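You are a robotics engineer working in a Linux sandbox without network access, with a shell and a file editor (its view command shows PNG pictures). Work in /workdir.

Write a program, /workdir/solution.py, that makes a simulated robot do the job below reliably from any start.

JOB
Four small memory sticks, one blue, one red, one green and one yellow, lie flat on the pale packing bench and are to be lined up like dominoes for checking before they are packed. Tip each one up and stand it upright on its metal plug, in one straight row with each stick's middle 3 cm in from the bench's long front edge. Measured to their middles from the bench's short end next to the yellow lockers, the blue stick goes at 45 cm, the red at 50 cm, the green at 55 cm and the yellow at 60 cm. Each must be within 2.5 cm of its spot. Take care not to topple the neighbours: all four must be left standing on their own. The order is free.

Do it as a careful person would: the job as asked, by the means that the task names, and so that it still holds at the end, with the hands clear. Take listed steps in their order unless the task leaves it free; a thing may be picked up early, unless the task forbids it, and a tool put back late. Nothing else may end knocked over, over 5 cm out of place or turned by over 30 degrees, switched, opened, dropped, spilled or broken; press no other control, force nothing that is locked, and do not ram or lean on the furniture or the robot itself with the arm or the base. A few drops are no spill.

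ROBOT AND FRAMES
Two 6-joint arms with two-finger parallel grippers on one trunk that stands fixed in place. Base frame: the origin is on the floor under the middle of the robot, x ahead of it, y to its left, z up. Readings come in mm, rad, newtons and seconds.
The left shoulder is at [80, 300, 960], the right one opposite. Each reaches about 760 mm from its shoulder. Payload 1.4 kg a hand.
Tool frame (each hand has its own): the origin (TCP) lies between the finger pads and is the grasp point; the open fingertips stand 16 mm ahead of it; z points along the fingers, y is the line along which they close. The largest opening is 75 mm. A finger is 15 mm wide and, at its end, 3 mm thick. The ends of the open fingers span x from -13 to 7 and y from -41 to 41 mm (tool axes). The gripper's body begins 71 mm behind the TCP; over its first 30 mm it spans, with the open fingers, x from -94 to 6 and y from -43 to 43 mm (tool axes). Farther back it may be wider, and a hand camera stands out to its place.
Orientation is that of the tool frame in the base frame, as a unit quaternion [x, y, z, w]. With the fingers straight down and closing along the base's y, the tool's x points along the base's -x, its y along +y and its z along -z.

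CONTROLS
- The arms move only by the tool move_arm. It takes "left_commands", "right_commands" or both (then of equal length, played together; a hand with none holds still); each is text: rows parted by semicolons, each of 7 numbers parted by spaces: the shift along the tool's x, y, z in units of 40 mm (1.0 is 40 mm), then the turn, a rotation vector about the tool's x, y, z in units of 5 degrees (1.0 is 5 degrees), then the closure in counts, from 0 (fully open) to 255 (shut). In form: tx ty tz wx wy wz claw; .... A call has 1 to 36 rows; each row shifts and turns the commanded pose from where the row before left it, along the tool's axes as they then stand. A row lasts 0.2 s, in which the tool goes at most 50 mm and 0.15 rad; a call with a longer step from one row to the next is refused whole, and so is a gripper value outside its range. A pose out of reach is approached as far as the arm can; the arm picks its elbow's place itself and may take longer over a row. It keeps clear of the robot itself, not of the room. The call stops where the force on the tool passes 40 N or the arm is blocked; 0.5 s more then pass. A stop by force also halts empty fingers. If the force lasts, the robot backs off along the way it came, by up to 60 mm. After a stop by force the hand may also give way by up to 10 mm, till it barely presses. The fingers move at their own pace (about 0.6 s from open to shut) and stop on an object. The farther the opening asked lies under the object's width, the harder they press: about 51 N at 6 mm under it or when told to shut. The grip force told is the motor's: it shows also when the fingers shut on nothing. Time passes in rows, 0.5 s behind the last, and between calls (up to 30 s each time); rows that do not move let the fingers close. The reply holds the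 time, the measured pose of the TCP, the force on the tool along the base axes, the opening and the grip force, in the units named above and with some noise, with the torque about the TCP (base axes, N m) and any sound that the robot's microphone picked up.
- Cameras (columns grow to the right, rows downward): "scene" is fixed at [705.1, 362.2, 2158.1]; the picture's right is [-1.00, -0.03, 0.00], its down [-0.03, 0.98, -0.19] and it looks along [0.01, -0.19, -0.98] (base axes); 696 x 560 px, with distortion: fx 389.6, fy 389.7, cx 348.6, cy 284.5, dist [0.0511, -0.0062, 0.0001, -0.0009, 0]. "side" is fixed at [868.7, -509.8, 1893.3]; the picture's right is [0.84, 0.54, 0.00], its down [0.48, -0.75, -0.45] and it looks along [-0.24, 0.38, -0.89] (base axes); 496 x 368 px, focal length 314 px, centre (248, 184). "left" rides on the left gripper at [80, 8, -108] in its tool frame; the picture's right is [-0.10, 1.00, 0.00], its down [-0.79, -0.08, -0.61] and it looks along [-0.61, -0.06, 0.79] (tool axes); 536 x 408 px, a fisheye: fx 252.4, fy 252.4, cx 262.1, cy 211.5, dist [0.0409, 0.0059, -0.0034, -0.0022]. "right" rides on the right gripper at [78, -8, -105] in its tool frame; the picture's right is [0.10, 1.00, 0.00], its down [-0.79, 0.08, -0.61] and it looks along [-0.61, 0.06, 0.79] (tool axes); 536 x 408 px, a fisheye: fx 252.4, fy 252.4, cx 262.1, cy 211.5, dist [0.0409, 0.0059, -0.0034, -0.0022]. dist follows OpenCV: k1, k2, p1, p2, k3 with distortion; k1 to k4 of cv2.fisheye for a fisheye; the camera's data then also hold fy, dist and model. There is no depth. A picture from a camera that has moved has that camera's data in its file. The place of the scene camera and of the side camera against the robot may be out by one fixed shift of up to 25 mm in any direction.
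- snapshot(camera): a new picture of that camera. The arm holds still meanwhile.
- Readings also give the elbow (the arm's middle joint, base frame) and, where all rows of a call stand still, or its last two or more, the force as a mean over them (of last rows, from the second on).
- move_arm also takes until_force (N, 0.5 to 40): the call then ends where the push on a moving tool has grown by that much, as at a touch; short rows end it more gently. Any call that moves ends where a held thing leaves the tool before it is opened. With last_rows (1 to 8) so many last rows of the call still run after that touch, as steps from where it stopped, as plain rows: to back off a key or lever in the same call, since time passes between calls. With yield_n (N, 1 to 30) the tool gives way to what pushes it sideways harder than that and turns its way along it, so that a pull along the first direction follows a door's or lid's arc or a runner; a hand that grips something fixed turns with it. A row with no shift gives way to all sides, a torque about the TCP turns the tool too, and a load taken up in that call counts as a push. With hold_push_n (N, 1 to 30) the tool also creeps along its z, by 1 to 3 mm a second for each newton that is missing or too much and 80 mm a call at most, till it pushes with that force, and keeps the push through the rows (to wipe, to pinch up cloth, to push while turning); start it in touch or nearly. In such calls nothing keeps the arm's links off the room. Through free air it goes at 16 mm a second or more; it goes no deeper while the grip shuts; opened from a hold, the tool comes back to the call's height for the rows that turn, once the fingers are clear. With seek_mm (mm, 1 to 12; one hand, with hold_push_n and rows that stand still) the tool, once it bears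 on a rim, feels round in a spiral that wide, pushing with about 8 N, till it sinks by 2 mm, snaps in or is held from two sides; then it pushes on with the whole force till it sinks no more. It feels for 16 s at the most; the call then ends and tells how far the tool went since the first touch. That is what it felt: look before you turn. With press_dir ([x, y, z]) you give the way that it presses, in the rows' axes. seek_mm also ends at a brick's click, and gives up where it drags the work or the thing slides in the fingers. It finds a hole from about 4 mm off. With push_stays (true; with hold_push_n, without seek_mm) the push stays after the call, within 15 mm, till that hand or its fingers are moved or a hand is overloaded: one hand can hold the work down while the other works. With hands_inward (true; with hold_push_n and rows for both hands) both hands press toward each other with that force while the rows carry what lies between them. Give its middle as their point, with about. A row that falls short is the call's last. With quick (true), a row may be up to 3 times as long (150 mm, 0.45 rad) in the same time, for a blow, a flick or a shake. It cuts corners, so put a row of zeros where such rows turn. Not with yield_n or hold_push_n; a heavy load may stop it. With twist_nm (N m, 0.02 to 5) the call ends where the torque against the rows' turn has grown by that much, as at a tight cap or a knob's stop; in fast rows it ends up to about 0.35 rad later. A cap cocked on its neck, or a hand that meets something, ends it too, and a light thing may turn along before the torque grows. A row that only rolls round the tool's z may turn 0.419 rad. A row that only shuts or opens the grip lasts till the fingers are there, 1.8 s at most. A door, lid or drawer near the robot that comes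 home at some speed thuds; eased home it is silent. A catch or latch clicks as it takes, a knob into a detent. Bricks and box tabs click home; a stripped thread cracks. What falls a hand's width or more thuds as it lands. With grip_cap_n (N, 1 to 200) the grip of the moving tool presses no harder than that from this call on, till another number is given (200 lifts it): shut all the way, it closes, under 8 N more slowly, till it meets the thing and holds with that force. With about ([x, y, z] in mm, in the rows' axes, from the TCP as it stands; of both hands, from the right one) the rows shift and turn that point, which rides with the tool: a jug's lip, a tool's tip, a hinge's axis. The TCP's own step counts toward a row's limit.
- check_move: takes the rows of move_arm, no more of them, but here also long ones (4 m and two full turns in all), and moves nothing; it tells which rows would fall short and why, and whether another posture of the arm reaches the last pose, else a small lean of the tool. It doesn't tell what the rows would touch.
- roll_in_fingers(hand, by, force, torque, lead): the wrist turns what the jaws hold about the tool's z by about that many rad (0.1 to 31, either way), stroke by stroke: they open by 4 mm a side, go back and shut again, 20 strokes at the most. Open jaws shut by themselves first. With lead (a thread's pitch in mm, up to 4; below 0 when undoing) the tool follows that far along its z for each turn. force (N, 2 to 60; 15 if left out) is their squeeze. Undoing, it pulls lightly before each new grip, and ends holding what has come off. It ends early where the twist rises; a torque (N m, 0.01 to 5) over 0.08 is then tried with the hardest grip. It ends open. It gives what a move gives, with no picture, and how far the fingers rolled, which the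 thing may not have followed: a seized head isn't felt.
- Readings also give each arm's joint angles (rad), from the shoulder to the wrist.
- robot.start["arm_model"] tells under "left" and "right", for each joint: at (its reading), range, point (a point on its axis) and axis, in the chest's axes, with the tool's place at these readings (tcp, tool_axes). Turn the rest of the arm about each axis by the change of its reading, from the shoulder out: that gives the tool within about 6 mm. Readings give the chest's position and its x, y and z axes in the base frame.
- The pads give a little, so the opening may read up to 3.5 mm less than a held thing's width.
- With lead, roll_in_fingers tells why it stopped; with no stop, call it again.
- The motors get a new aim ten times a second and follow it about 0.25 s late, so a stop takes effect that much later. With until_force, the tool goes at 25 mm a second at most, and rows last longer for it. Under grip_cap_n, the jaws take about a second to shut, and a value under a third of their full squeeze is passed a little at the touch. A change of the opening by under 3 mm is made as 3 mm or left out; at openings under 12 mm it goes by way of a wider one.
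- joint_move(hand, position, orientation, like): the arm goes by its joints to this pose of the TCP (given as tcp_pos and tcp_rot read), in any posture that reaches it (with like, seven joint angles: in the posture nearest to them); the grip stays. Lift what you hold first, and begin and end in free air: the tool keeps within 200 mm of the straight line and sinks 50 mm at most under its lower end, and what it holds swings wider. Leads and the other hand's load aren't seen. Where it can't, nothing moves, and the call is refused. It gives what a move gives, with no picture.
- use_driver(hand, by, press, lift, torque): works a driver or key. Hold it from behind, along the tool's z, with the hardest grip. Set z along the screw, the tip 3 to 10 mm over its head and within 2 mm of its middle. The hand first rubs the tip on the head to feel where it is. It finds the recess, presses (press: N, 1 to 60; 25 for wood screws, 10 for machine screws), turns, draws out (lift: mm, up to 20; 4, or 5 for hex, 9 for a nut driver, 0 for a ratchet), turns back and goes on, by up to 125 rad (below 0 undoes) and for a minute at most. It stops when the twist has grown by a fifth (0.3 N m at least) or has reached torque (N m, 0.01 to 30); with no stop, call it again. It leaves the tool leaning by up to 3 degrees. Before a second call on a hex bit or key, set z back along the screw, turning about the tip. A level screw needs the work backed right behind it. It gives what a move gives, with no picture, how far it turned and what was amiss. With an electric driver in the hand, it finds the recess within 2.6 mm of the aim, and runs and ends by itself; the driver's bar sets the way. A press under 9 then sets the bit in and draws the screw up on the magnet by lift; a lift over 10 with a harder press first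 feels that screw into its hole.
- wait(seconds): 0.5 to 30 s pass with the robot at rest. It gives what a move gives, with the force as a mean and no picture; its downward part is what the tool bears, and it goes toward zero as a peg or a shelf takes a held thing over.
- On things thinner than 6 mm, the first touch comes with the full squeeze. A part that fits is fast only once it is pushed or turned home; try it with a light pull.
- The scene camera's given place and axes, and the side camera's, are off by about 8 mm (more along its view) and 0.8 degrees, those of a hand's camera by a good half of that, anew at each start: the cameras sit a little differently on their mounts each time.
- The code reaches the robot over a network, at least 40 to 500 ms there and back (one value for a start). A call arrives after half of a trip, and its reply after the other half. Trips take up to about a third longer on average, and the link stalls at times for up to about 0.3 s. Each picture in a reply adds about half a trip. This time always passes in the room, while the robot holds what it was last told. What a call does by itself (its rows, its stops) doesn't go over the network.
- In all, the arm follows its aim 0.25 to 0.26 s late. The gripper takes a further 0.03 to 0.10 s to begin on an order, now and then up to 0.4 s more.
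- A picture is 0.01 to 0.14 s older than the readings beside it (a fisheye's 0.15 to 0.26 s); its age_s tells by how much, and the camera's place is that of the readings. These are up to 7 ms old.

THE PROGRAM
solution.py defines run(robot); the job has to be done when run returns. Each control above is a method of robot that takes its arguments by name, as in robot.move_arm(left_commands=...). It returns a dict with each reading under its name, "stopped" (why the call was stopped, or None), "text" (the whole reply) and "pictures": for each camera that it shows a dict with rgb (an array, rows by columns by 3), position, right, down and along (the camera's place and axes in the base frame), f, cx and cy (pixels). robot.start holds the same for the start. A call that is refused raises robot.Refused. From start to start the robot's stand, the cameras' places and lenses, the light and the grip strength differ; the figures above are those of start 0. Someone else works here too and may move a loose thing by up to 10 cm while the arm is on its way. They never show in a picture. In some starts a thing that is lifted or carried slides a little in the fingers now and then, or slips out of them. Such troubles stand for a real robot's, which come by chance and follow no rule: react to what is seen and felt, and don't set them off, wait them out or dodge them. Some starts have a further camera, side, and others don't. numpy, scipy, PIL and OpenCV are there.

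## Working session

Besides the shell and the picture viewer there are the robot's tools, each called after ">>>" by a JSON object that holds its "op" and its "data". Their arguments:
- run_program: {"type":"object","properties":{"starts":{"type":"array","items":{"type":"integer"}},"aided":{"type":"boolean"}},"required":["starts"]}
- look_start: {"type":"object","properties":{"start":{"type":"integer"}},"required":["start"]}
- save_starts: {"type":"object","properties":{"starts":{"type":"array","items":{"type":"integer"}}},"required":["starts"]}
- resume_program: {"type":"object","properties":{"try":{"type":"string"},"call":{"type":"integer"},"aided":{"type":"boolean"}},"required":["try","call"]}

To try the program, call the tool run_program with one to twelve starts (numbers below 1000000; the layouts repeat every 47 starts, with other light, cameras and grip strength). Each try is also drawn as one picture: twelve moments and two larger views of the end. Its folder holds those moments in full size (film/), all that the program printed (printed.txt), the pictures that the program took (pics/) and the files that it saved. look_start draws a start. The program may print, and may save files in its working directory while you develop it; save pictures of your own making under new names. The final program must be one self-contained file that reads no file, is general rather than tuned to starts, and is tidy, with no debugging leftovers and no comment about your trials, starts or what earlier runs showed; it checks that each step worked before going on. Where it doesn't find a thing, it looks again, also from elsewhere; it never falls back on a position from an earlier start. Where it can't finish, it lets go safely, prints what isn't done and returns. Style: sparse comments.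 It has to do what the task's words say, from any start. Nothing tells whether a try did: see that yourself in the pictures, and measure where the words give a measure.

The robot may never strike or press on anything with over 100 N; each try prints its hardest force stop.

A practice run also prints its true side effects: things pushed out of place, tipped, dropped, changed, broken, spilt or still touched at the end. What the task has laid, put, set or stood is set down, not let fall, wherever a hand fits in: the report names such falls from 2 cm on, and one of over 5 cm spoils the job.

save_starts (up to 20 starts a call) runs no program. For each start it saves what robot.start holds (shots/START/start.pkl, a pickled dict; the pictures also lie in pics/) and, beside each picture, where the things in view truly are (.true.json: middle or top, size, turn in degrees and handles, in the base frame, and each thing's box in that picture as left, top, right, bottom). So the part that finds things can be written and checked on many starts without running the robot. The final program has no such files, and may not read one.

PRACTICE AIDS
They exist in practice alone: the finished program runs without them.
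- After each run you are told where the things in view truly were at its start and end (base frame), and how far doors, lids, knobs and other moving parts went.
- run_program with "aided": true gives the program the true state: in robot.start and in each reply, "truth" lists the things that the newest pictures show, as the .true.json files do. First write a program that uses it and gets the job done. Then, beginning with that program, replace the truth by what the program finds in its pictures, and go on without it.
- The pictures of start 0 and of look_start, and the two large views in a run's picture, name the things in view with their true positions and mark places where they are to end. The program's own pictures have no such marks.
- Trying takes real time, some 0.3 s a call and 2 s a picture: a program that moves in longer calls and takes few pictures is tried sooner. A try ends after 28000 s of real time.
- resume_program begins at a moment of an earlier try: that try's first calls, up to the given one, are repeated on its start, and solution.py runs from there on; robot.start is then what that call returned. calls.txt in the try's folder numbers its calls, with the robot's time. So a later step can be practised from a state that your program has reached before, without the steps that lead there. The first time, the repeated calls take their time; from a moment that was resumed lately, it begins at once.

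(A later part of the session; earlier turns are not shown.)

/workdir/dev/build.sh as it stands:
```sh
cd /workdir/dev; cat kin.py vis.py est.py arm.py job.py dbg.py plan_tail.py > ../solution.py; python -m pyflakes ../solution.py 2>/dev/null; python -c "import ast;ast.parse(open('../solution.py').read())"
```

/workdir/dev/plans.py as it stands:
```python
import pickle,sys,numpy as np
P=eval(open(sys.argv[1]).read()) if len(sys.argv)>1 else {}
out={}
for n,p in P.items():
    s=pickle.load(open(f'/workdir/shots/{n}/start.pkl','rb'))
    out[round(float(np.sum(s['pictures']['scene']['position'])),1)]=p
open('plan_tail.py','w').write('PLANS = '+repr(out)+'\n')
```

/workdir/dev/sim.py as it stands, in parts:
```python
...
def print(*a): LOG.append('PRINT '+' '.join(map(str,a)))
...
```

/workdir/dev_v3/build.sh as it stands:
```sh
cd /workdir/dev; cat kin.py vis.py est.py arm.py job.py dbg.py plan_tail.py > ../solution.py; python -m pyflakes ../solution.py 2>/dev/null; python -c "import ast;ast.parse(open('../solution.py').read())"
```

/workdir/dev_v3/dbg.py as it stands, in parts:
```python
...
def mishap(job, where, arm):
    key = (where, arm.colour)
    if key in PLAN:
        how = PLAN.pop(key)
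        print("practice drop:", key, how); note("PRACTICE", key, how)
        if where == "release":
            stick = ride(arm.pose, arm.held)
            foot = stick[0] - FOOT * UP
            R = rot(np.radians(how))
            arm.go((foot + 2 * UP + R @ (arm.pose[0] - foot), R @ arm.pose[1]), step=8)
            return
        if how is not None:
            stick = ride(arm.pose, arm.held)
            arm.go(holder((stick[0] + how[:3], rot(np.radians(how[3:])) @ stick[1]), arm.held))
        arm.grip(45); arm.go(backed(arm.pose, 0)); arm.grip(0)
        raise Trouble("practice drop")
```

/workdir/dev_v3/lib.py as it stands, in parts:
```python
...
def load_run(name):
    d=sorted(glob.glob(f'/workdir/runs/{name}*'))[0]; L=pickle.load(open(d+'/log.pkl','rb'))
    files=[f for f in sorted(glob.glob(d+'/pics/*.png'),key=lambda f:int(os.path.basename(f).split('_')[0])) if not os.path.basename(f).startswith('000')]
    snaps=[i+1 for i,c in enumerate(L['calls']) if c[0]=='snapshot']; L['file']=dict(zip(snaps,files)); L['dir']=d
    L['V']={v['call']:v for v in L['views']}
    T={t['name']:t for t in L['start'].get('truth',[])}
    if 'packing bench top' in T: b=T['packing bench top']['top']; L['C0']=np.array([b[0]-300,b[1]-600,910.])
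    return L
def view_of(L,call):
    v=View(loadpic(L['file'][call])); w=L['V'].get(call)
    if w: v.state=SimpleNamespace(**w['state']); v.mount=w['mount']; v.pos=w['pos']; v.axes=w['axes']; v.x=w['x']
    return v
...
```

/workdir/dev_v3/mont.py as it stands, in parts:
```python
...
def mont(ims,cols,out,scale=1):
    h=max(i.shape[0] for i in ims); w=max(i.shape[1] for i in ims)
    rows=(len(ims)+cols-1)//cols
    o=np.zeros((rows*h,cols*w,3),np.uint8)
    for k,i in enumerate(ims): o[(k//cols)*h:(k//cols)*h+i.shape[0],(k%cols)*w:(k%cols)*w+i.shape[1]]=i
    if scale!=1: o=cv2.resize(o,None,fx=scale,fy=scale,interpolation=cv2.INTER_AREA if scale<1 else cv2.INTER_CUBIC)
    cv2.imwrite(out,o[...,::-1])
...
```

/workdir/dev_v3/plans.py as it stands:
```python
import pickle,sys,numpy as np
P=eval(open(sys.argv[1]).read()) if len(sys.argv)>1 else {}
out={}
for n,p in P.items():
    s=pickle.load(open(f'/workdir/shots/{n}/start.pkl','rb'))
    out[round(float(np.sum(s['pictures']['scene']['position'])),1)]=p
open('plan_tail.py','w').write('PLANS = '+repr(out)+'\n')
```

```bash
cd /workdir/dev; sed -i 's/arm.grip(45); arm.go(backed(arm.pose, 0)); arm.grip(0)/arm.grip(45); arm.go(backed(arm.pose, 35)); arm.grip(0)/' dbg.py
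cat > p2.txt <<'E'
{16:{("meeting","yellow"):None,("row","red"):None},
 19:{("release","red"):(0,16,0),("taken","yellow"):None},
 20:{("meeting","green"):(0,0,0,0,0,-60),("release","blue"):(9,0,0)},
 21:{("row","yellow"):(20,0,0,0,30,0),("meeting","blue"):None},
 24:{("release","yellow"):(9,0,0),("meeting","red"):(0,0,8,-25,25,0)},
 25:{("release","yellow"):(0,16,0),("taken","blue"):(0,20,10,30,0,20)},
}
E
python plans.py p2.txt; sh build.sh
```

```text
(no output)
```

>>> {"op": "run_program", "data": {"starts": [16,19,20,21,24,25], "aided": true}}

```text
start 16: the program ran to its end; ended at 406 s after 326 calls; force stops 0; side effects: printer2 stick on the floor; picture: runs/014_start16/film.png
truly, at the start (base frame, mm): yellow memory stick middle [584.0, -101.0, 914.0], turned 110.0 degrees; packing bench top top [830.0, 250.0, 910.0], turned 90.0 degrees; green memory stick middle [584.0, -151.0, 914.0], turned 110.0 degrees; red memory stick middle [584.0, -201.0, 914.0], turned 110.0 degrees; blue memory stick middle [584.0, -251.0, 914.0], turned 110.0 degrees; marker pen middle [650.0, 500.0, 919.0], turned 90.0 degrees
truly, at the end (base frame, mm): yellow memory stick middle [559.0, 246.0, 936.0], turned -180.0 degrees; packing bench top top [830.0, 250.0, 910.0], turned 90.0 degrees; green memory stick middle [562.0, 197.0, 936.0], turned -180.0 degrees; red memory stick middle [210.0, 373.0, 4.0], turned -18.0 degrees; blue memory stick middle [561.0, 95.0, 936.0], turned 180.0 degrees; marker pen middle [650.0, 500.0, 919.0], turned 90.0 degrees
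truly, parts that move: kit cabinet cap drawer slides from 0 (shut) to 156 (open) mm: 0 at the start, 0 to 0 on the way, 0 at the end; kit cabinet axle bearing drawer slides from 0 (shut) to 156 (open) mm: 0 at the start, 0 to 0 on the way, 0 at the end
practice drop: ('meeting', 'yellow') None
practice drop
practice drop: ('row', 'red') None
201 TEXT heard: thud, thud
practice drop
the red stick is nowhere to be seen
the red stick is nowhere to be seen
Not done: the red stick does not stand on its spot.

start 19: the program ran to its end; ended at 488 s after 326 calls; force stops 0; side effects: none; picture: runs/014_start19/film.png
truly, at the start (base frame, mm): yellow memory stick middle [584.0, -101.0, 914.0], turned 110.0 degrees; packing bench top top [830.0, 250.0, 910.0], turned 90.0 degrees; green memory stick middle [584.0, -151.0, 914.0], turned 110.0 degrees; red memory stick middle [584.0, -201.0, 914.0], turned 110.0 degrees; blue memory stick middle [584.0, -251.0, 914.0], turned 110.0 degrees; marker pen middle [650.0, 500.0, 919.0], turned 90.0 degrees
truly, at the end (base frame, mm): yellow memory stick middle [563.0, 244.0, 936.0], turned 180.0 degrees; packing bench top top [830.0, 250.0, 910.0], turned 90.0 degrees; green memory stick middle [562.0, 191.0, 936.0], turned 180.0 degrees; red memory stick middle [592.0, 120.0, 914.0], turned -94.0 degrees; blue memory stick middle [563.0, 93.0, 936.0], turned -180.0 degrees; marker pen middle [650.0, 500.0, 919.0], turned 90.0 degrees
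practice drop: ('taken', 'yellow') None
practice drop
practice drop: ('release', 'red') (0, 16, 0)
the red stick did not stay standing
the red stick cannot be taken where it lies
the red stick cannot be taken where it lies
Not done: the red stick does not stand on its spot.

start 20: the program ran to its end; ended at 579 s after 440 calls; force stops 0; side effects: none; picture: runs/014_start20/film.png
truly, at the start (base frame, mm): yellow memory stick middle [534.0, -101.0, 914.0], turned 110.0 degrees; packing bench top top [780.0, 250.0, 910.0], turned 90.0 degrees; green memory stick middle [534.0, -151.0, 914.0], turned 110.0 degrees; red memory stick middle [534.0, -201.0, 914.0], turned 110.0 degrees; blue memory stick middle [534.0, -251.0, 914.0], turned 110.0 degrees; marker pen middle [600.0, 500.0, 919.0], turned 90.0 degrees
truly, at the end (base frame, mm): yellow memory stick middle [511.0, 246.0, 936.0], turned -180.0 degrees; packing bench top top [780.0, 250.0, 910.0], turned 90.0 degrees; green memory stick middle [511.0, 191.0, 936.0], turned 180.0 degrees; red memory stick middle [511.0, 142.0, 936.0], turned 180.0 degrees; blue memory stick middle [515.0, 91.0, 936.0], turned 0.0 degrees; marker pen middle [600.0, 500.0, 919.0], turned 90.0 degrees
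practice drop: ('meeting', 'green') (0, 0, 0, 0, 0, -60)
practice drop
practice drop: ('release', 'blue') (9, 0, 0)
the blue stick did not stay standing

start 21: the program ran to its end; ended at 405 s after 312 calls; force stops 0; side effects: none; picture: runs/014_start21/film.png
truly, at the start (base frame, mm): yellow memory stick middle [534.0, -151.0, 914.0], turned 110.0 degrees; packing bench top top [780.0, 200.0, 910.0], turned 90.0 degrees; green memory stick middle [534.0, -201.0, 914.0], turned 110.0 degrees; red memory stick middle [534.0, -251.0, 914.0], turned 110.0 degrees; blue memory stick middle [534.0, -301.0, 914.0], turned 110.0 degrees; marker pen middle [600.0, 450.0, 919.0], turned 90.0 degrees; packing list middle [650.0, 650.0, 910.0], its own corners [[761.0, 585.0, 910.0], [748.0, 733.0, 910.0], [539.0, 715.0, 911.0], [552.0, 567.0, 911.0]], 100% lying open
truly, at the end (base frame, mm): yellow memory stick middle [510.0, 191.0, 936.0], turned 180.0 degrees; packing bench top top [780.0, 200.0, 910.0], turned 90.0 degrees; green memory stick middle [511.0, 141.0, 936.0], turned 180.0 degrees; red memory stick middle [511.0, 89.0, 936.0], turned 179.0 degrees; blue memory stick middle [513.0, 39.0, 936.0], turned 180.0 degrees; marker pen middle [600.0, 450.0, 919.0], turned 90.0 degrees
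truly, parts that move: kit cabinet cap drawer slides from 0 (shut) to 156 (open) mm: 0 at the start, 0 to 0 on the way, 0 at the end; kit cabinet axle bearing drawer slides from 0 (shut) to 156 (open) mm: 0 at the start, 0 to 0 on the way, 0 at the end; kit cabinet reducer drawer slides from 0 (shut) to 156 (open) mm: 0 at the start, 0 to 0 on the way, 0 at the end
practice drop: ('row', 'yellow') (20, 0, 0, 0, 30, 0)
practice drop
practice drop: ('meeting', 'blue') None
practice drop

start 24: the program ran to its end; ended at 522 s after 375 calls; force stops 0; side effects: none; picture: runs/014_start24/film.png
truly, at the start (base frame, mm): yellow memory stick middle [534.0, -151.0, 914.0], turned 110.0 degrees; packing bench top top [780.0, 200.0, 910.0], turned 90.0 degrees; green memory stick middle [534.0, -201.0, 914.0], turned 110.0 degrees; red memory stick middle [534.0, -251.0, 914.0], turned 110.0 degrees; blue memory stick middle [534.0, -301.0, 914.0], turned 110.0 degrees; marker pen middle [600.0, 450.0, 919.0], turned 90.0 degrees; packing list middle [650.0, 650.0, 910.0], its own corners [[761.0, 585.0, 910.0], [748.0, 733.0, 910.0], [539.0, 715.0, 911.0], [552.0, 567.0, 911.0]], 100% lying open
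truly, at the end (base frame, mm): yellow memory stick middle [512.0, 190.0, 936.0], turned 0.0 degrees; packing bench top top [780.0, 200.0, 910.0], turned 90.0 degrees; green memory stick middle [513.0, 140.0, 936.0], turned 180.0 degrees; red memory stick middle [514.0, 88.0, 936.0], turned 179.0 degrees; blue memory stick middle [512.0, 41.0, 936.0], turned 180.0 degrees; marker pen middle [600.0, 450.0, 919.0], turned 90.0 degrees
truly, parts that move: kit cabinet cap drawer slides from 0 (shut) to 156 (open) mm: 0 at the start, 0 to 0 on the way, 0 at the end; kit cabinet axle bearing drawer slides from 0 (shut) to 156 (open) mm: 0 at the start, 0 to 0 on the way, 0 at the end
practice drop: ('release', 'yellow') (9, 0, 0)
the yellow stick did not stay standing
practice drop: ('meeting', 'red') (0, 0, 8, -25, 25, 0)
263 TEXT heard: thud
practice drop

start 25: the program ran to its end; ended at 836 s after 531 calls; force stops 0; side effects: none; picture: runs/014_start25/film.png
truly, at the start (base frame, mm): yellow memory stick middle [584.0, -101.0, 914.0], turned 110.0 degrees; packing bench top top [830.0, 250.0, 910.0], turned 90.0 degrees; green memory stick middle [584.0, -151.0, 914.0], turned 110.0 degrees; red memory stick middle [584.0, -201.0, 914.0], turned 110.0 degrees; blue memory stick middle [584.0, -251.0, 914.0], turned 110.0 degrees; marker pen middle [650.0, 500.0, 919.0], turned 90.0 degrees
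truly, at the end (base frame, mm): yellow memory stick middle [559.0, 245.0, 936.0], turned -180.0 degrees; packing bench top top [830.0, 250.0, 910.0], turned 90.0 degrees; green memory stick middle [561.0, 196.0, 936.0], turned -180.0 degrees; red memory stick middle [561.0, 144.0, 936.0], turned -180.0 degrees; blue memory stick middle [561.0, 93.0, 936.0], turned -180.0 degrees; marker pen middle [650.0, 500.0, 919.0], turned 90.0 degrees
truly, parts that move: kit cabinet cap drawer slides from 0 (shut) to 156 (open) mm: 0 at the start, 0 to 0 on the way, 0 at the end; kit cabinet axle bearing drawer slides from 0 (shut) to 156 (open) mm: 0 at the start, 0 to 0 on the way, 0 at the end
practice drop: ('release', 'yellow') (0, 16, 0)
the yellow stick did not stay standing
practice drop: ('taken', 'blue') (0, 20, 10, 30, 0, 20)
practice drop
```

```bash
cd /workdir/runs/014_start19; awk '/PRACTICE .*release/{f=1} f' notes.txt | grep -v " go \|moving\|look "| cut -c1-200 | head -40; cd ../014_start16;  awk '/PRACTICE .*row/{f=1} f' notes.txt | cut -c1-200 | head -12; grep -B12 "PRACTICE .*row" notes.txt | cut -c1-160; cd ../014_start25; awk '/PRACTICE/{f=1} f' notes.txt | grep  "==\|relay\|rests\|TROUBLE\|PRACT"| cut -c1-200 | head -120
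```

```text
216 PRACTICE ('release', 'red') (0, 16, 0)
220   red near: None [None]
220 TROUBLE the red stick did not stay standing
220 == red ['red', 'blue']
221   travel right way 0 needed 15
222   travel left way 0 needed 15
226   yellow near: (array([ 0. , -1.1, -0.8]), array([-2. ,  0.1,  0.2]), 80, 1.0) [1.0, 1.0]
226   yellow stands [ 33.6 600.1  -0. ]
226   green near: (array([ 0.2, -0.2,  0.1]), array([-2.6,  0.4, -0. ]), 82, 1.0) [1.0, 1.0]
226   green stands [ 32.6 548.   -0.1]
226 == red ['red', 'blue']
226   travel left way 0 needed 15
228   red rests 2 [ 67.7 478.7   3.4] yaw 175.9
228   blue rests 2 [ 62.7 107.7   1.6] yaw 200.1
228 == red ['red', 'blue']
228   relay left [-0.7  0.  -0.7] [ 75.  380.    4.7] 199.99999999999997 [0. 0. 1.]
228   travel left way 0 needed 15
230   red rests 2 [ 68.5 475.3   4.3] yaw 175.9
230   grasp off [-36.5   4.6 -31.2]
234   red rests 2 [ 68.7 477.8   4.3] yaw 176.0
234   grasp off [  0.2  -3.6 -14.1]
239 == red ['red', 'blue']
239   travel left way 0 needed 15
241   red rests 2 [ 68.  478.4   3.3] yaw 175.9
241   blue rests 2 [ 63.8 105.3   0.9] yaw 200.4
241 == red ['red', 'blue']
241   relay left [-0.7  0.  -0.7] [ 75.  380.    4.7] 199.99999999999997 [0. 0. 1.]
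241   travel left way 0 needed 15
243   red rests 2 [ 71.  474.4   3.6] yaw 176.0
243   grasp off [-39.4   5.3 -32.8]
246   red rests 2 [ 68.1 477.1   4.5] yaw 175.9
246   grasp off [  4.   -3.4 -13.1]
249 == red ['red', 'blue']
249   travel left way 0 needed 15
251   red rests 2 [ 68.5 478.3   3. ] yaw 176.0
251   blue rests 2 [ 63.7 105.4   0.9] yaw 200.6
251 == red ['red', 'blue']
251   relay left [-0.7  0.  -0.7] [ 75.  380.    4.7] 199.99999999999997 [0. 0. 1.]
251   travel left way 0 needed 15
255   red rests 2 [ 67.7 474.9   4.3] yaw 175.6
199 PRACTICE ('row', 'red') None
201 TEXT heard: thud, thud
201    left go [ 14.4 499.1  89.2] miss [ 0.4 -0.6  2.6] [-0.2 -0.4  0.1] tries -1
202 TROUBLE practice drop
202 == red ['red', 'blue']
203   travel right way 0 needed 15
204    right go [  1.2 200.1 120. ] miss [ 1.2  0.1 -0. ] [ 0.1 -0.   0.2] tries -1
204   travel left way 0 needed 15
205    left go [-49.8 524.9 111. ] miss [ 0.3 -0.1  1. ] [-0.1 -0.4  0.1] tries -1
206   look left rims [True, False] moved [ 0. -0.  0.]
206   yellow near: (array([ 0.7, -0.3, -2.7]), array([-0.6,  0. , -0.1]), 82, 1.0) [1.0, 1.0]
206   yellow stands [ 28.1 601.7  -0.5]
195    right go [ 21.3 298.8  73.5] miss [ 1.8  0.3 -0.5] [-0.3  0.   0. ] tries -1
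195 == red ['red', 'blue']
196   look left rims [True, True] moved [ 0.  0. -0.]
196   red near: (array([ 0.6, -1.4,  0.3]), array([-0.1, -0.1,  0.2]), 91, 0.97) [0.97, 0.97]
196   held [-16.1  -2.8  -0. ] width 8.0
196   travel right way 0 needed 15
197    right go [-37.5 200.4 105.8] miss [2.5 0.4 0.8] [ 0.1 -0.3  0.2] tries -1
197   travel left way 3 needed 14
198    left go [ 40.7 499.8  64.5] miss [-1.5 -0.1  0.5] [0.1 0.1 0.1] tries -1
199   look left rims [True, False] moved [0. 0. 0.]
199   red near: (array([-0.4, -0.2,  0.4]), array([0. , 0.1, 0.2]), 88, 0.97) [0.97, 0.97]
199   held [-15.7  -2.6  -0. ] width 8.0
199 PRACTICE ('row', 'red') None
67 PRACTICE ('release', 'yellow') (0, 16, 0)
71 TROUBLE the yellow stick did not stay standing
71 == yellow ['yellow', 'green', 'red', 'blue']
72 == yellow ['yellow', 'green', 'red', 'blue']
74   yellow rests 1 [ 71.5 597.8   3.9] yaw 180.3
74 == yellow ['yellow', 'green', 'red', 'blue']
74   relay left [-0.5 -0.8 -0. ] [ 75.  330.   10.1] 215.0 [ 0.   0.8 -0.6]
76   yellow rests 1 [ 72.5 594.9   3.5] yaw 180.4
80   yellow rests 1 [ 70.5 597.6   4.7] yaw 180.1
85   yellow rests 1 [ 70.6 596.3   5.4] yaw 180.0
100 == yellow ['yellow', 'green', 'red', 'blue']
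103   yellow rests 2 [ 74.  327.9   4.5] yaw 221.1
103   green rests 2 [ 57.5 203.5   5.1] yaw 200.1
103   red rests 2 [ 52.7 157.1   8.2] yaw 199.9
103 == yellow ['yellow', 'green', 'red', 'blue']
105   yellow rests 2 [ 77.  327.2   3.6] yaw 220.3
107   yellow rests 2 [ 78.8 333.8   2.9] yaw 220.4
112   yellow rests 2 [ 76.1 330.    4.6] yaw 220.9
117   yellow rests 2 [ 77.9 329.4   4.9] yaw 220.6
119 == yellow ['yellow', 'green', 'red', 'blue']
138 == yellow ['yellow', 'green', 'red', 'blue']
168 == green ['green', 'red', 'blue']
174   green rests 2 [ 60.8 201.2   3.9] yaw 199.8
176   green rests 2 [ 59.8 204.    3.7] yaw 200.1
178   green rests 2 [ 60.1 204.    3.5] yaw 200.1
180 == green ['green', 'red', 'blue']
197 == green ['green', 'red', 'blue']
224 == red ['red', 'blue']
226   red rests 2 [ 60.3 151.3   4.4] yaw 199.8
228   red rests 2 [ 59.6 153.8   4.1] yaw 200.4
232   red rests 2 [ 59.9 154.    3.8] yaw 200.2
234 == red ['red', 'blue']
246 == red ['red', 'blue']
272 == blue ['blue']
274   blue rests 2 [ 59.7 101.5   3.9] yaw 200.0
276   blue rests 2 [ 60.  103.9   3.7] yaw 200.0
282   blue rests 2 [ 59.8 103.4   3.9] yaw 199.9
284 == blue ['blue']
299 == blue ['blue']
302 PRACTICE ('taken', 'blue') (0, 20, 10, 30, 0, 20)
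306 TROUBLE practice drop
306 == blue ['blue']
310 == blue ['blue']
312   blue rests 1 [ 71.7 321.4   9.4] yaw 250.4
312 == blue ['blue']
312   relay right [-0.7 -0.7 -0. ] [ 75.  330.   10.1] 215.0 [ 0.   0.8 -0.6]
318   blue rests 1 [ 74.9 326.2   7.3] yaw 250.0
323   blue rests 1 [ 72.7 324.5   8.8] yaw 250.9
333 == blue ['blue']
335   blue rests 1 [ 71.3 321.2   9.4] yaw 250.4
335 == blue ['blue']
335   relay right [-0.7 -0.7 -0. ] [ 75.  330.   10.1] 215.0 [ 0.   0.8 -0.6]
339   blue rests 1 [ 76.6 331.3   6. ] yaw 250.1
342   blue rests 1 [ 73.2 323.1   8.8] yaw 251.0
345 == blue ['blue']
347   blue rests 1 [ 71.2 321.2   9.7] yaw 250.3
347 == blue ['blue']
347   relay right [-0.7 -0.7 -0. ] [ 75.  330.   10.1] 215.0 [ 0.   0.8 -0.6]
349   blue rests 1 [ 75.8 327.9   6.6] yaw 250.1
351   blue rests 1 [ 72.7 326.    8.7] yaw 250.9
354 == blue ['blue']
360   blue rests 1 [ 71.1 320.9   9.6] yaw 250.3
360 == blue ['blue']
360   relay left [ 0.  -0.7 -0.7] [ 75. 330.   9.] 215.0 [0. 1. 0.]
363   blue rests 1 [ 71.9 322.5   8.7] yaw 251.1
365   blue rests 2 [ 75.  324.8  11.4] yaw 251.6
366 == blue ['blue']
372 == blue ['blue']
375   blue rests 1 [ 70.9 321.2   9.5] yaw 250.5
375 == blue ['blue']
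375   relay left [ 0.  -0.7 -0.7] [ 75. 330.   9.] 215.0 [0. 1. 0.]
378   blue rests 1 [ 72.3 322.1   8.6] yaw 251.1
380   blue rests 1 [ 73.5 325.4   8.5] yaw 251.2
382   blue rests 1 [ 72.9 325.2   9.1] yaw 252.9
384   blue rests 2 [ 74.  322.2  12.2] yaw 254.7
385 == blue ['blue']
385   relay left [ 0.   0.7 -0.7] [ 75.  330.    4.7] 215.0 [0. 0. 1.]
387   blue rests 2 [ 19.7 344.8  28.5] yaw 249.2
388 == blue ['blue']
391   blue rests 1 [ 72.1 322.6   8.6] yaw 250.7
392 == blue ['blue']
392   relay left [ 0.  -0.7 -0.7] [ 75. 330.   9.] 215.0 [0. 1. 0.]
395   blue rests 1 [ 72.5 322.2   8.4] yaw 251.1
397   blue rests 1 [ 73.4 325.2   8.2] yaw 251.5
401   blue rests 2 [ 75.3 324.2  12.7] yaw 246.7
402 == blue ['blue']
405   blue rests 1 [ 72.1 323.1   8.6] yaw 250.4
407   blue rests 1 [ 72.  323.3   8.9] yaw 250.7
408 == blue ['blue']
408   relay right [ 0.  -0.7 -0.7] [ 75. 130.   9.] 215.0 [0. 1. 0.]
411   blue rests 2 [ 73.1 321.   11.7] yaw 252.6
412 == blue ['blue']
412   relay right [ 0.   0.7 -0.7] [ 75.  130.    4.7] 215.0 [0. 0. 1.]
414   blue rests 2 [ 74.6 318.3  12.2] yaw 252.4
420   blue rests 2 [ 76.4 318.6  12.2] yaw 251.3
424   blue rests 2 [ 76.  318.3  12.8] yaw 250.5
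427   blue rests 2 [ 75.6 318.9  12.6] yaw 249.5
439 == blue ['blue']
441   blue rests 1 [ 76.2 136.6   8. ] yaw 216.4
441 == blue ['blue']
441   relay right [-0.5 -0.8 -0. ] [ 75.  330.   10.1] 215.0 [ 0.   0.8 -0.6]
443   blue rests 1 [ 84.9 145.7   2. ] yaw 215.8
446   blue rests 1 [ 77.8 141.7   7.5] yaw 216.4
449   blue rests 1 [ 79.9 142.    6.8] yaw 216.2
461 == blue ['blue']
463   blue rests 2 [ 76.4 333.    5.2] yaw 218.9
463 == blue ['blue']
465   blue rests 2 [ 77.4 333.7   3. ] yaw 218.9
469   blue rests 2 [ 76.3 336.4   4.6] yaw 219.2
474   blue rests 2 [ 77.  336.9   4.6] yaw 219.2
481   blue rests 2 [ 76.7 334.9   4.5] yaw 219.2
484   blue rests 2 [ 78.2 334.7   4.5] yaw 218.9
486 == blue ['blue']
499 == blue ['blue']
528 == None []
531 == None []
```

View /workdir/runs/014_start16/film.png

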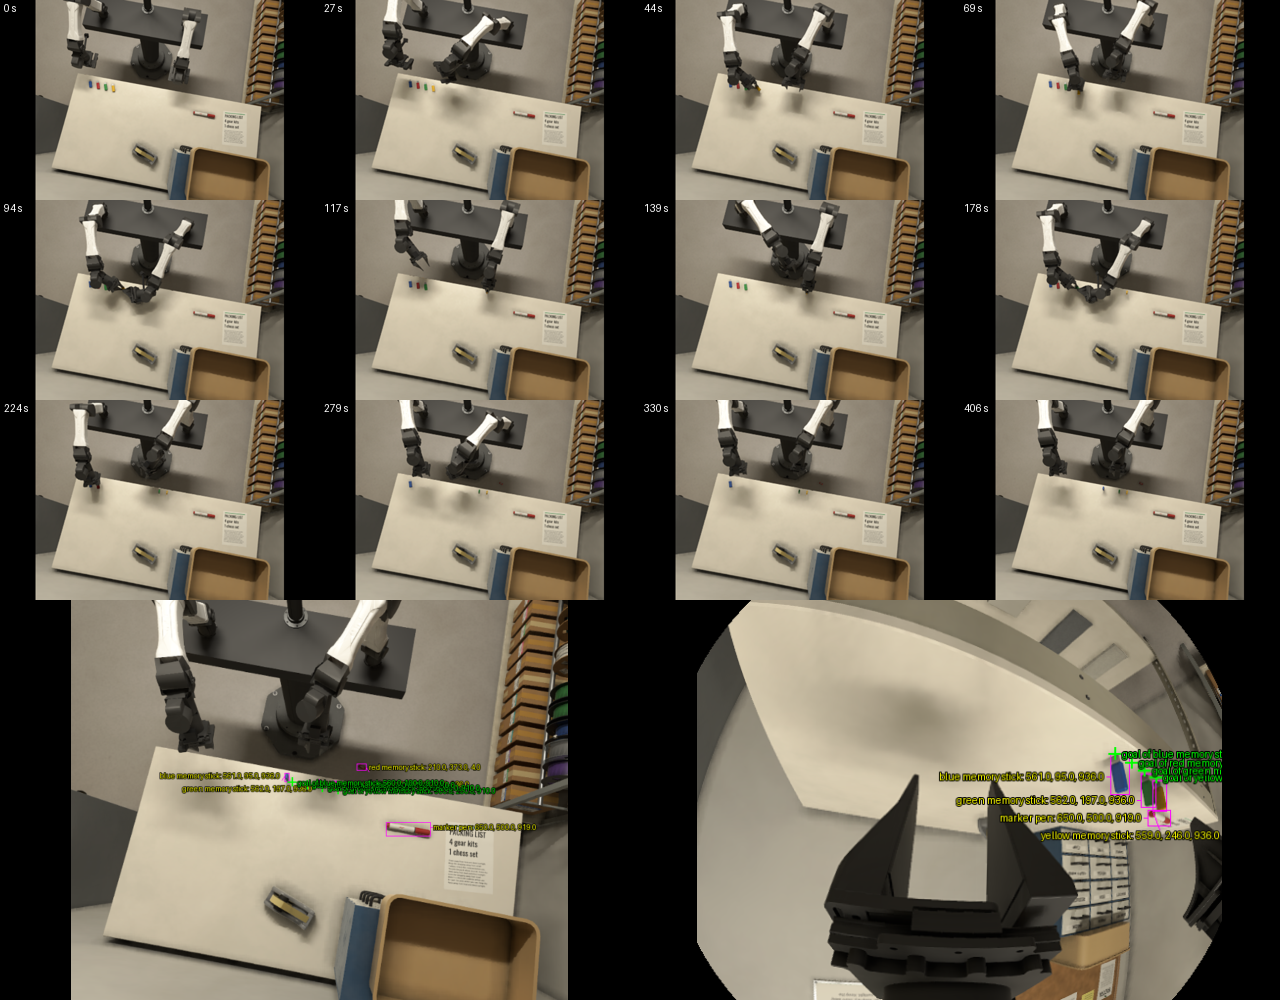

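```bash
cd /workdir/dev; python - <<'E'
from lib import *
ims=[]
for run,cs in (('014_start19',(234,238,248)),('014_start25',(323,332,344,365,384,387))):
    L=load_run(run)
    for c in cs:
        c=min(L['V'],key=lambda k:abs(k-c)); print(run,c,L['V'][c]['pos']); ims.append(view_of(L,c).rgb)
mont(ims,3,'../m1.png')
E
```

```text
014_start19 234 [-81.27 495.01  40.4 ]
014_start19 238 [-80.45 496.81  25.74]
014_start19 248 [-81.83 496.97  25.84]
014_start25 323 [ 26.06 167.7   51.2 ]
014_start25 332 [ 28.82 170.59  36.53]
014_start25 344 [ 29.82 169.43  35.52]
014_start25 365 [-69.58 376.55  49.8 ]
014_start25 384 [-70.93 374.15  38.47]
014_start25 387 [-106.01  376.42   71.69]
```

View /workdir/m1.png

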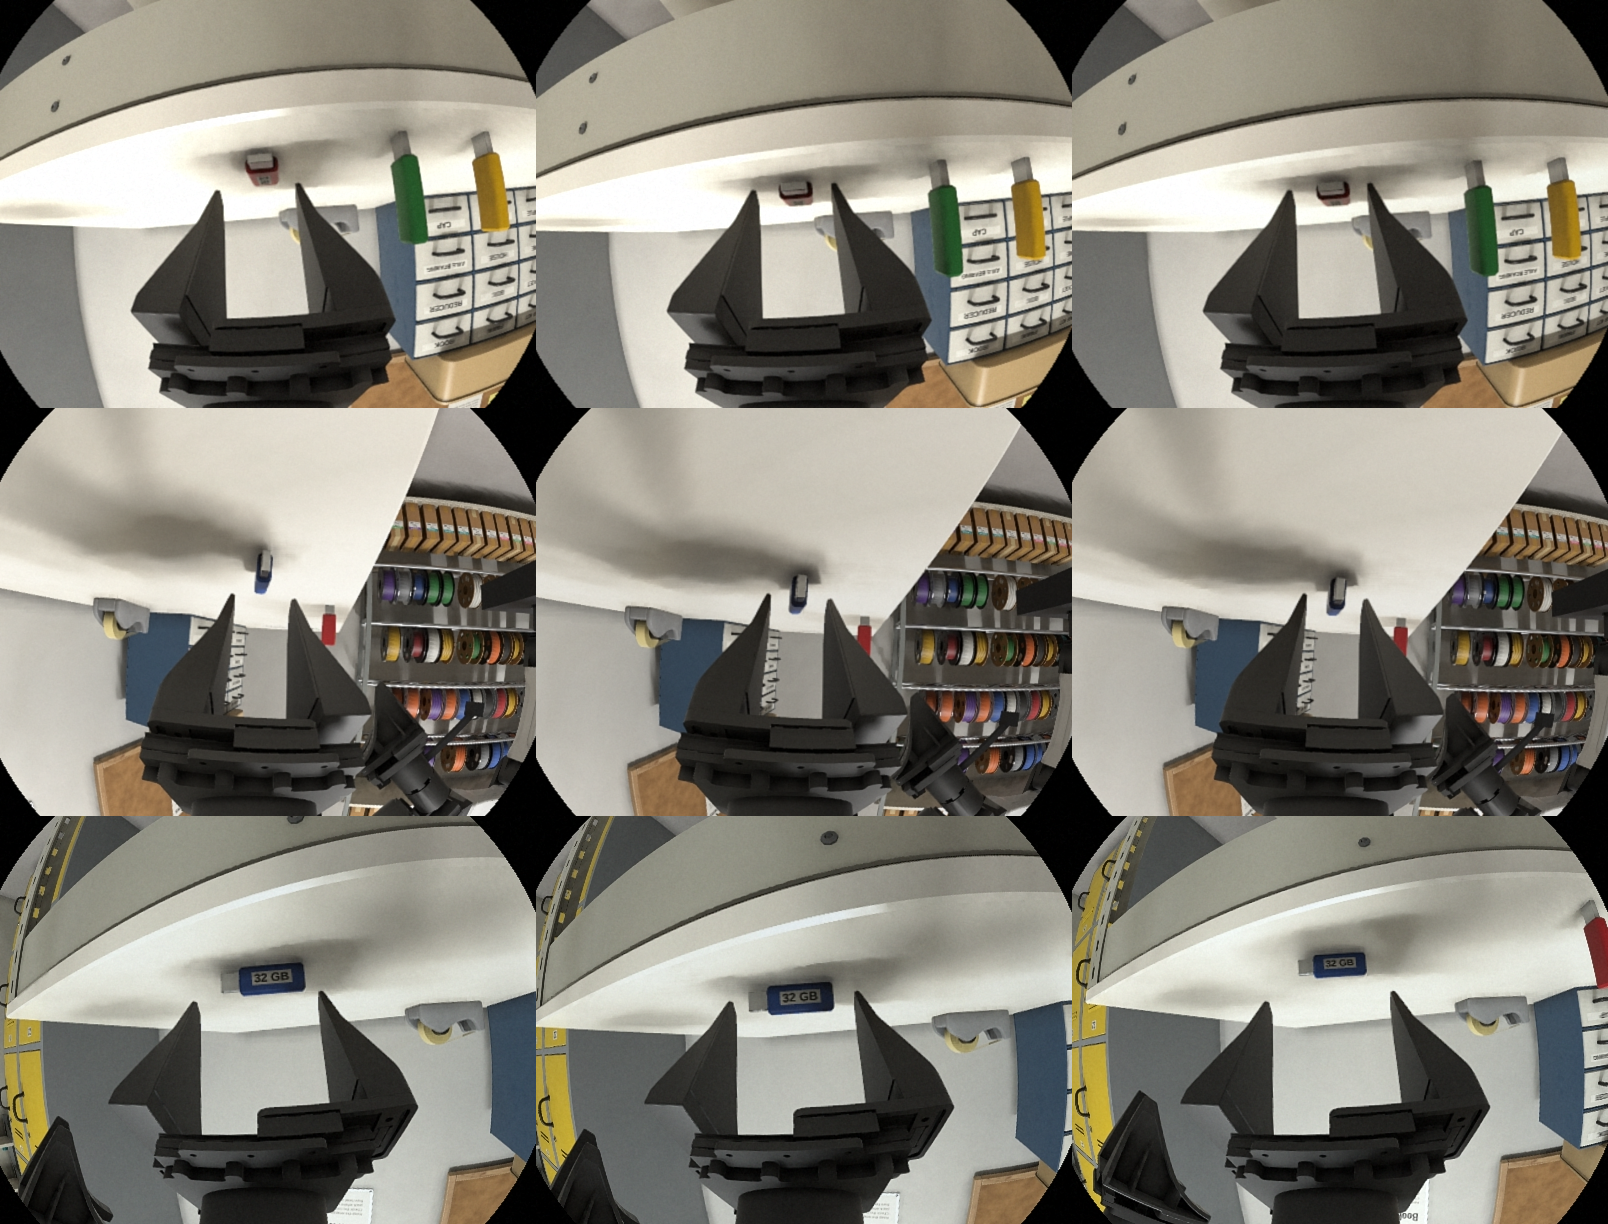

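```bash
cd /workdir/dev; sed -i "s/t=truth_at(L,c,colour+' memory')/t=[x for x in truth_at(L,c,colour+' memory') if 'middle' in x and x['name'].startswith(colour)]/" t31.py; timeout 575 python t31.py 014 013_start21 013_start22 012_start7 012_start14 | cut -c1-200 | head -150
```

```text
0 none 0 only right 0
```

```bash
cd /workdir/dev; python - <<'E'
from lib import *
L=load_run('014_start25')
for c in (74,103,312): print(c,[(t['name'],t.get('middle'),t.keys()) for t in L['calls'][c-1][2].get('truth',[]) if 'stick' in t['name']])
print(L['C0'])
E
```

```text
74 [('yellow memory stick', None, dict_keys(['name', 'centre', 'size', 'yaw', 'tilt', 'foot_top_z'])), ('green memory stick', None, dict_keys(['name', 'centre', 'size', 'yaw', 'tilt', 'foot_top_z'])), ('red memory stick', None, dict_keys(['name', 'centre', 'size', 'yaw', 'tilt', 'foot_top_z'])), ('blue memory stick', None, dict_keys(['name', 'centre', 'size', 'yaw', 'tilt', 'foot_top_z']))]
103 [('yellow memory stick', None, dict_keys(['name', 'centre', 'size', 'yaw', 'tilt', 'foot_top_z'])), ('green memory stick', None, dict_keys(['name', 'centre', 'size', 'yaw', 'tilt', 'foot_top_z'])), ('red memory stick', None, dict_keys(['name', 'centre', 'size', 'yaw', 'tilt', 'foot_top_z'])), ('blue memory stick', None, dict_keys(['name', 'centre', 'size', 'yaw', 'tilt', 'foot_top_z']))]
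312 [('yellow memory stick', None, dict_keys(['name', 'centre', 'size', 'yaw', 'tilt', 'foot_top_z'])), ('green memory stick', None, dict_keys(['name', 'centre', 'size', 'yaw', 'tilt', 'foot_top_z'])), ('red memory stick', None, dict_keys(['name', 'centre', 'size', 'yaw', 'tilt', 'foot_top_z'])), ('blue memory stick', None, dict_keys(['name', 'centre', 'size', 'yaw', 'tilt', 'foot_top_z']))]
[ 530. -350.  910.]
```

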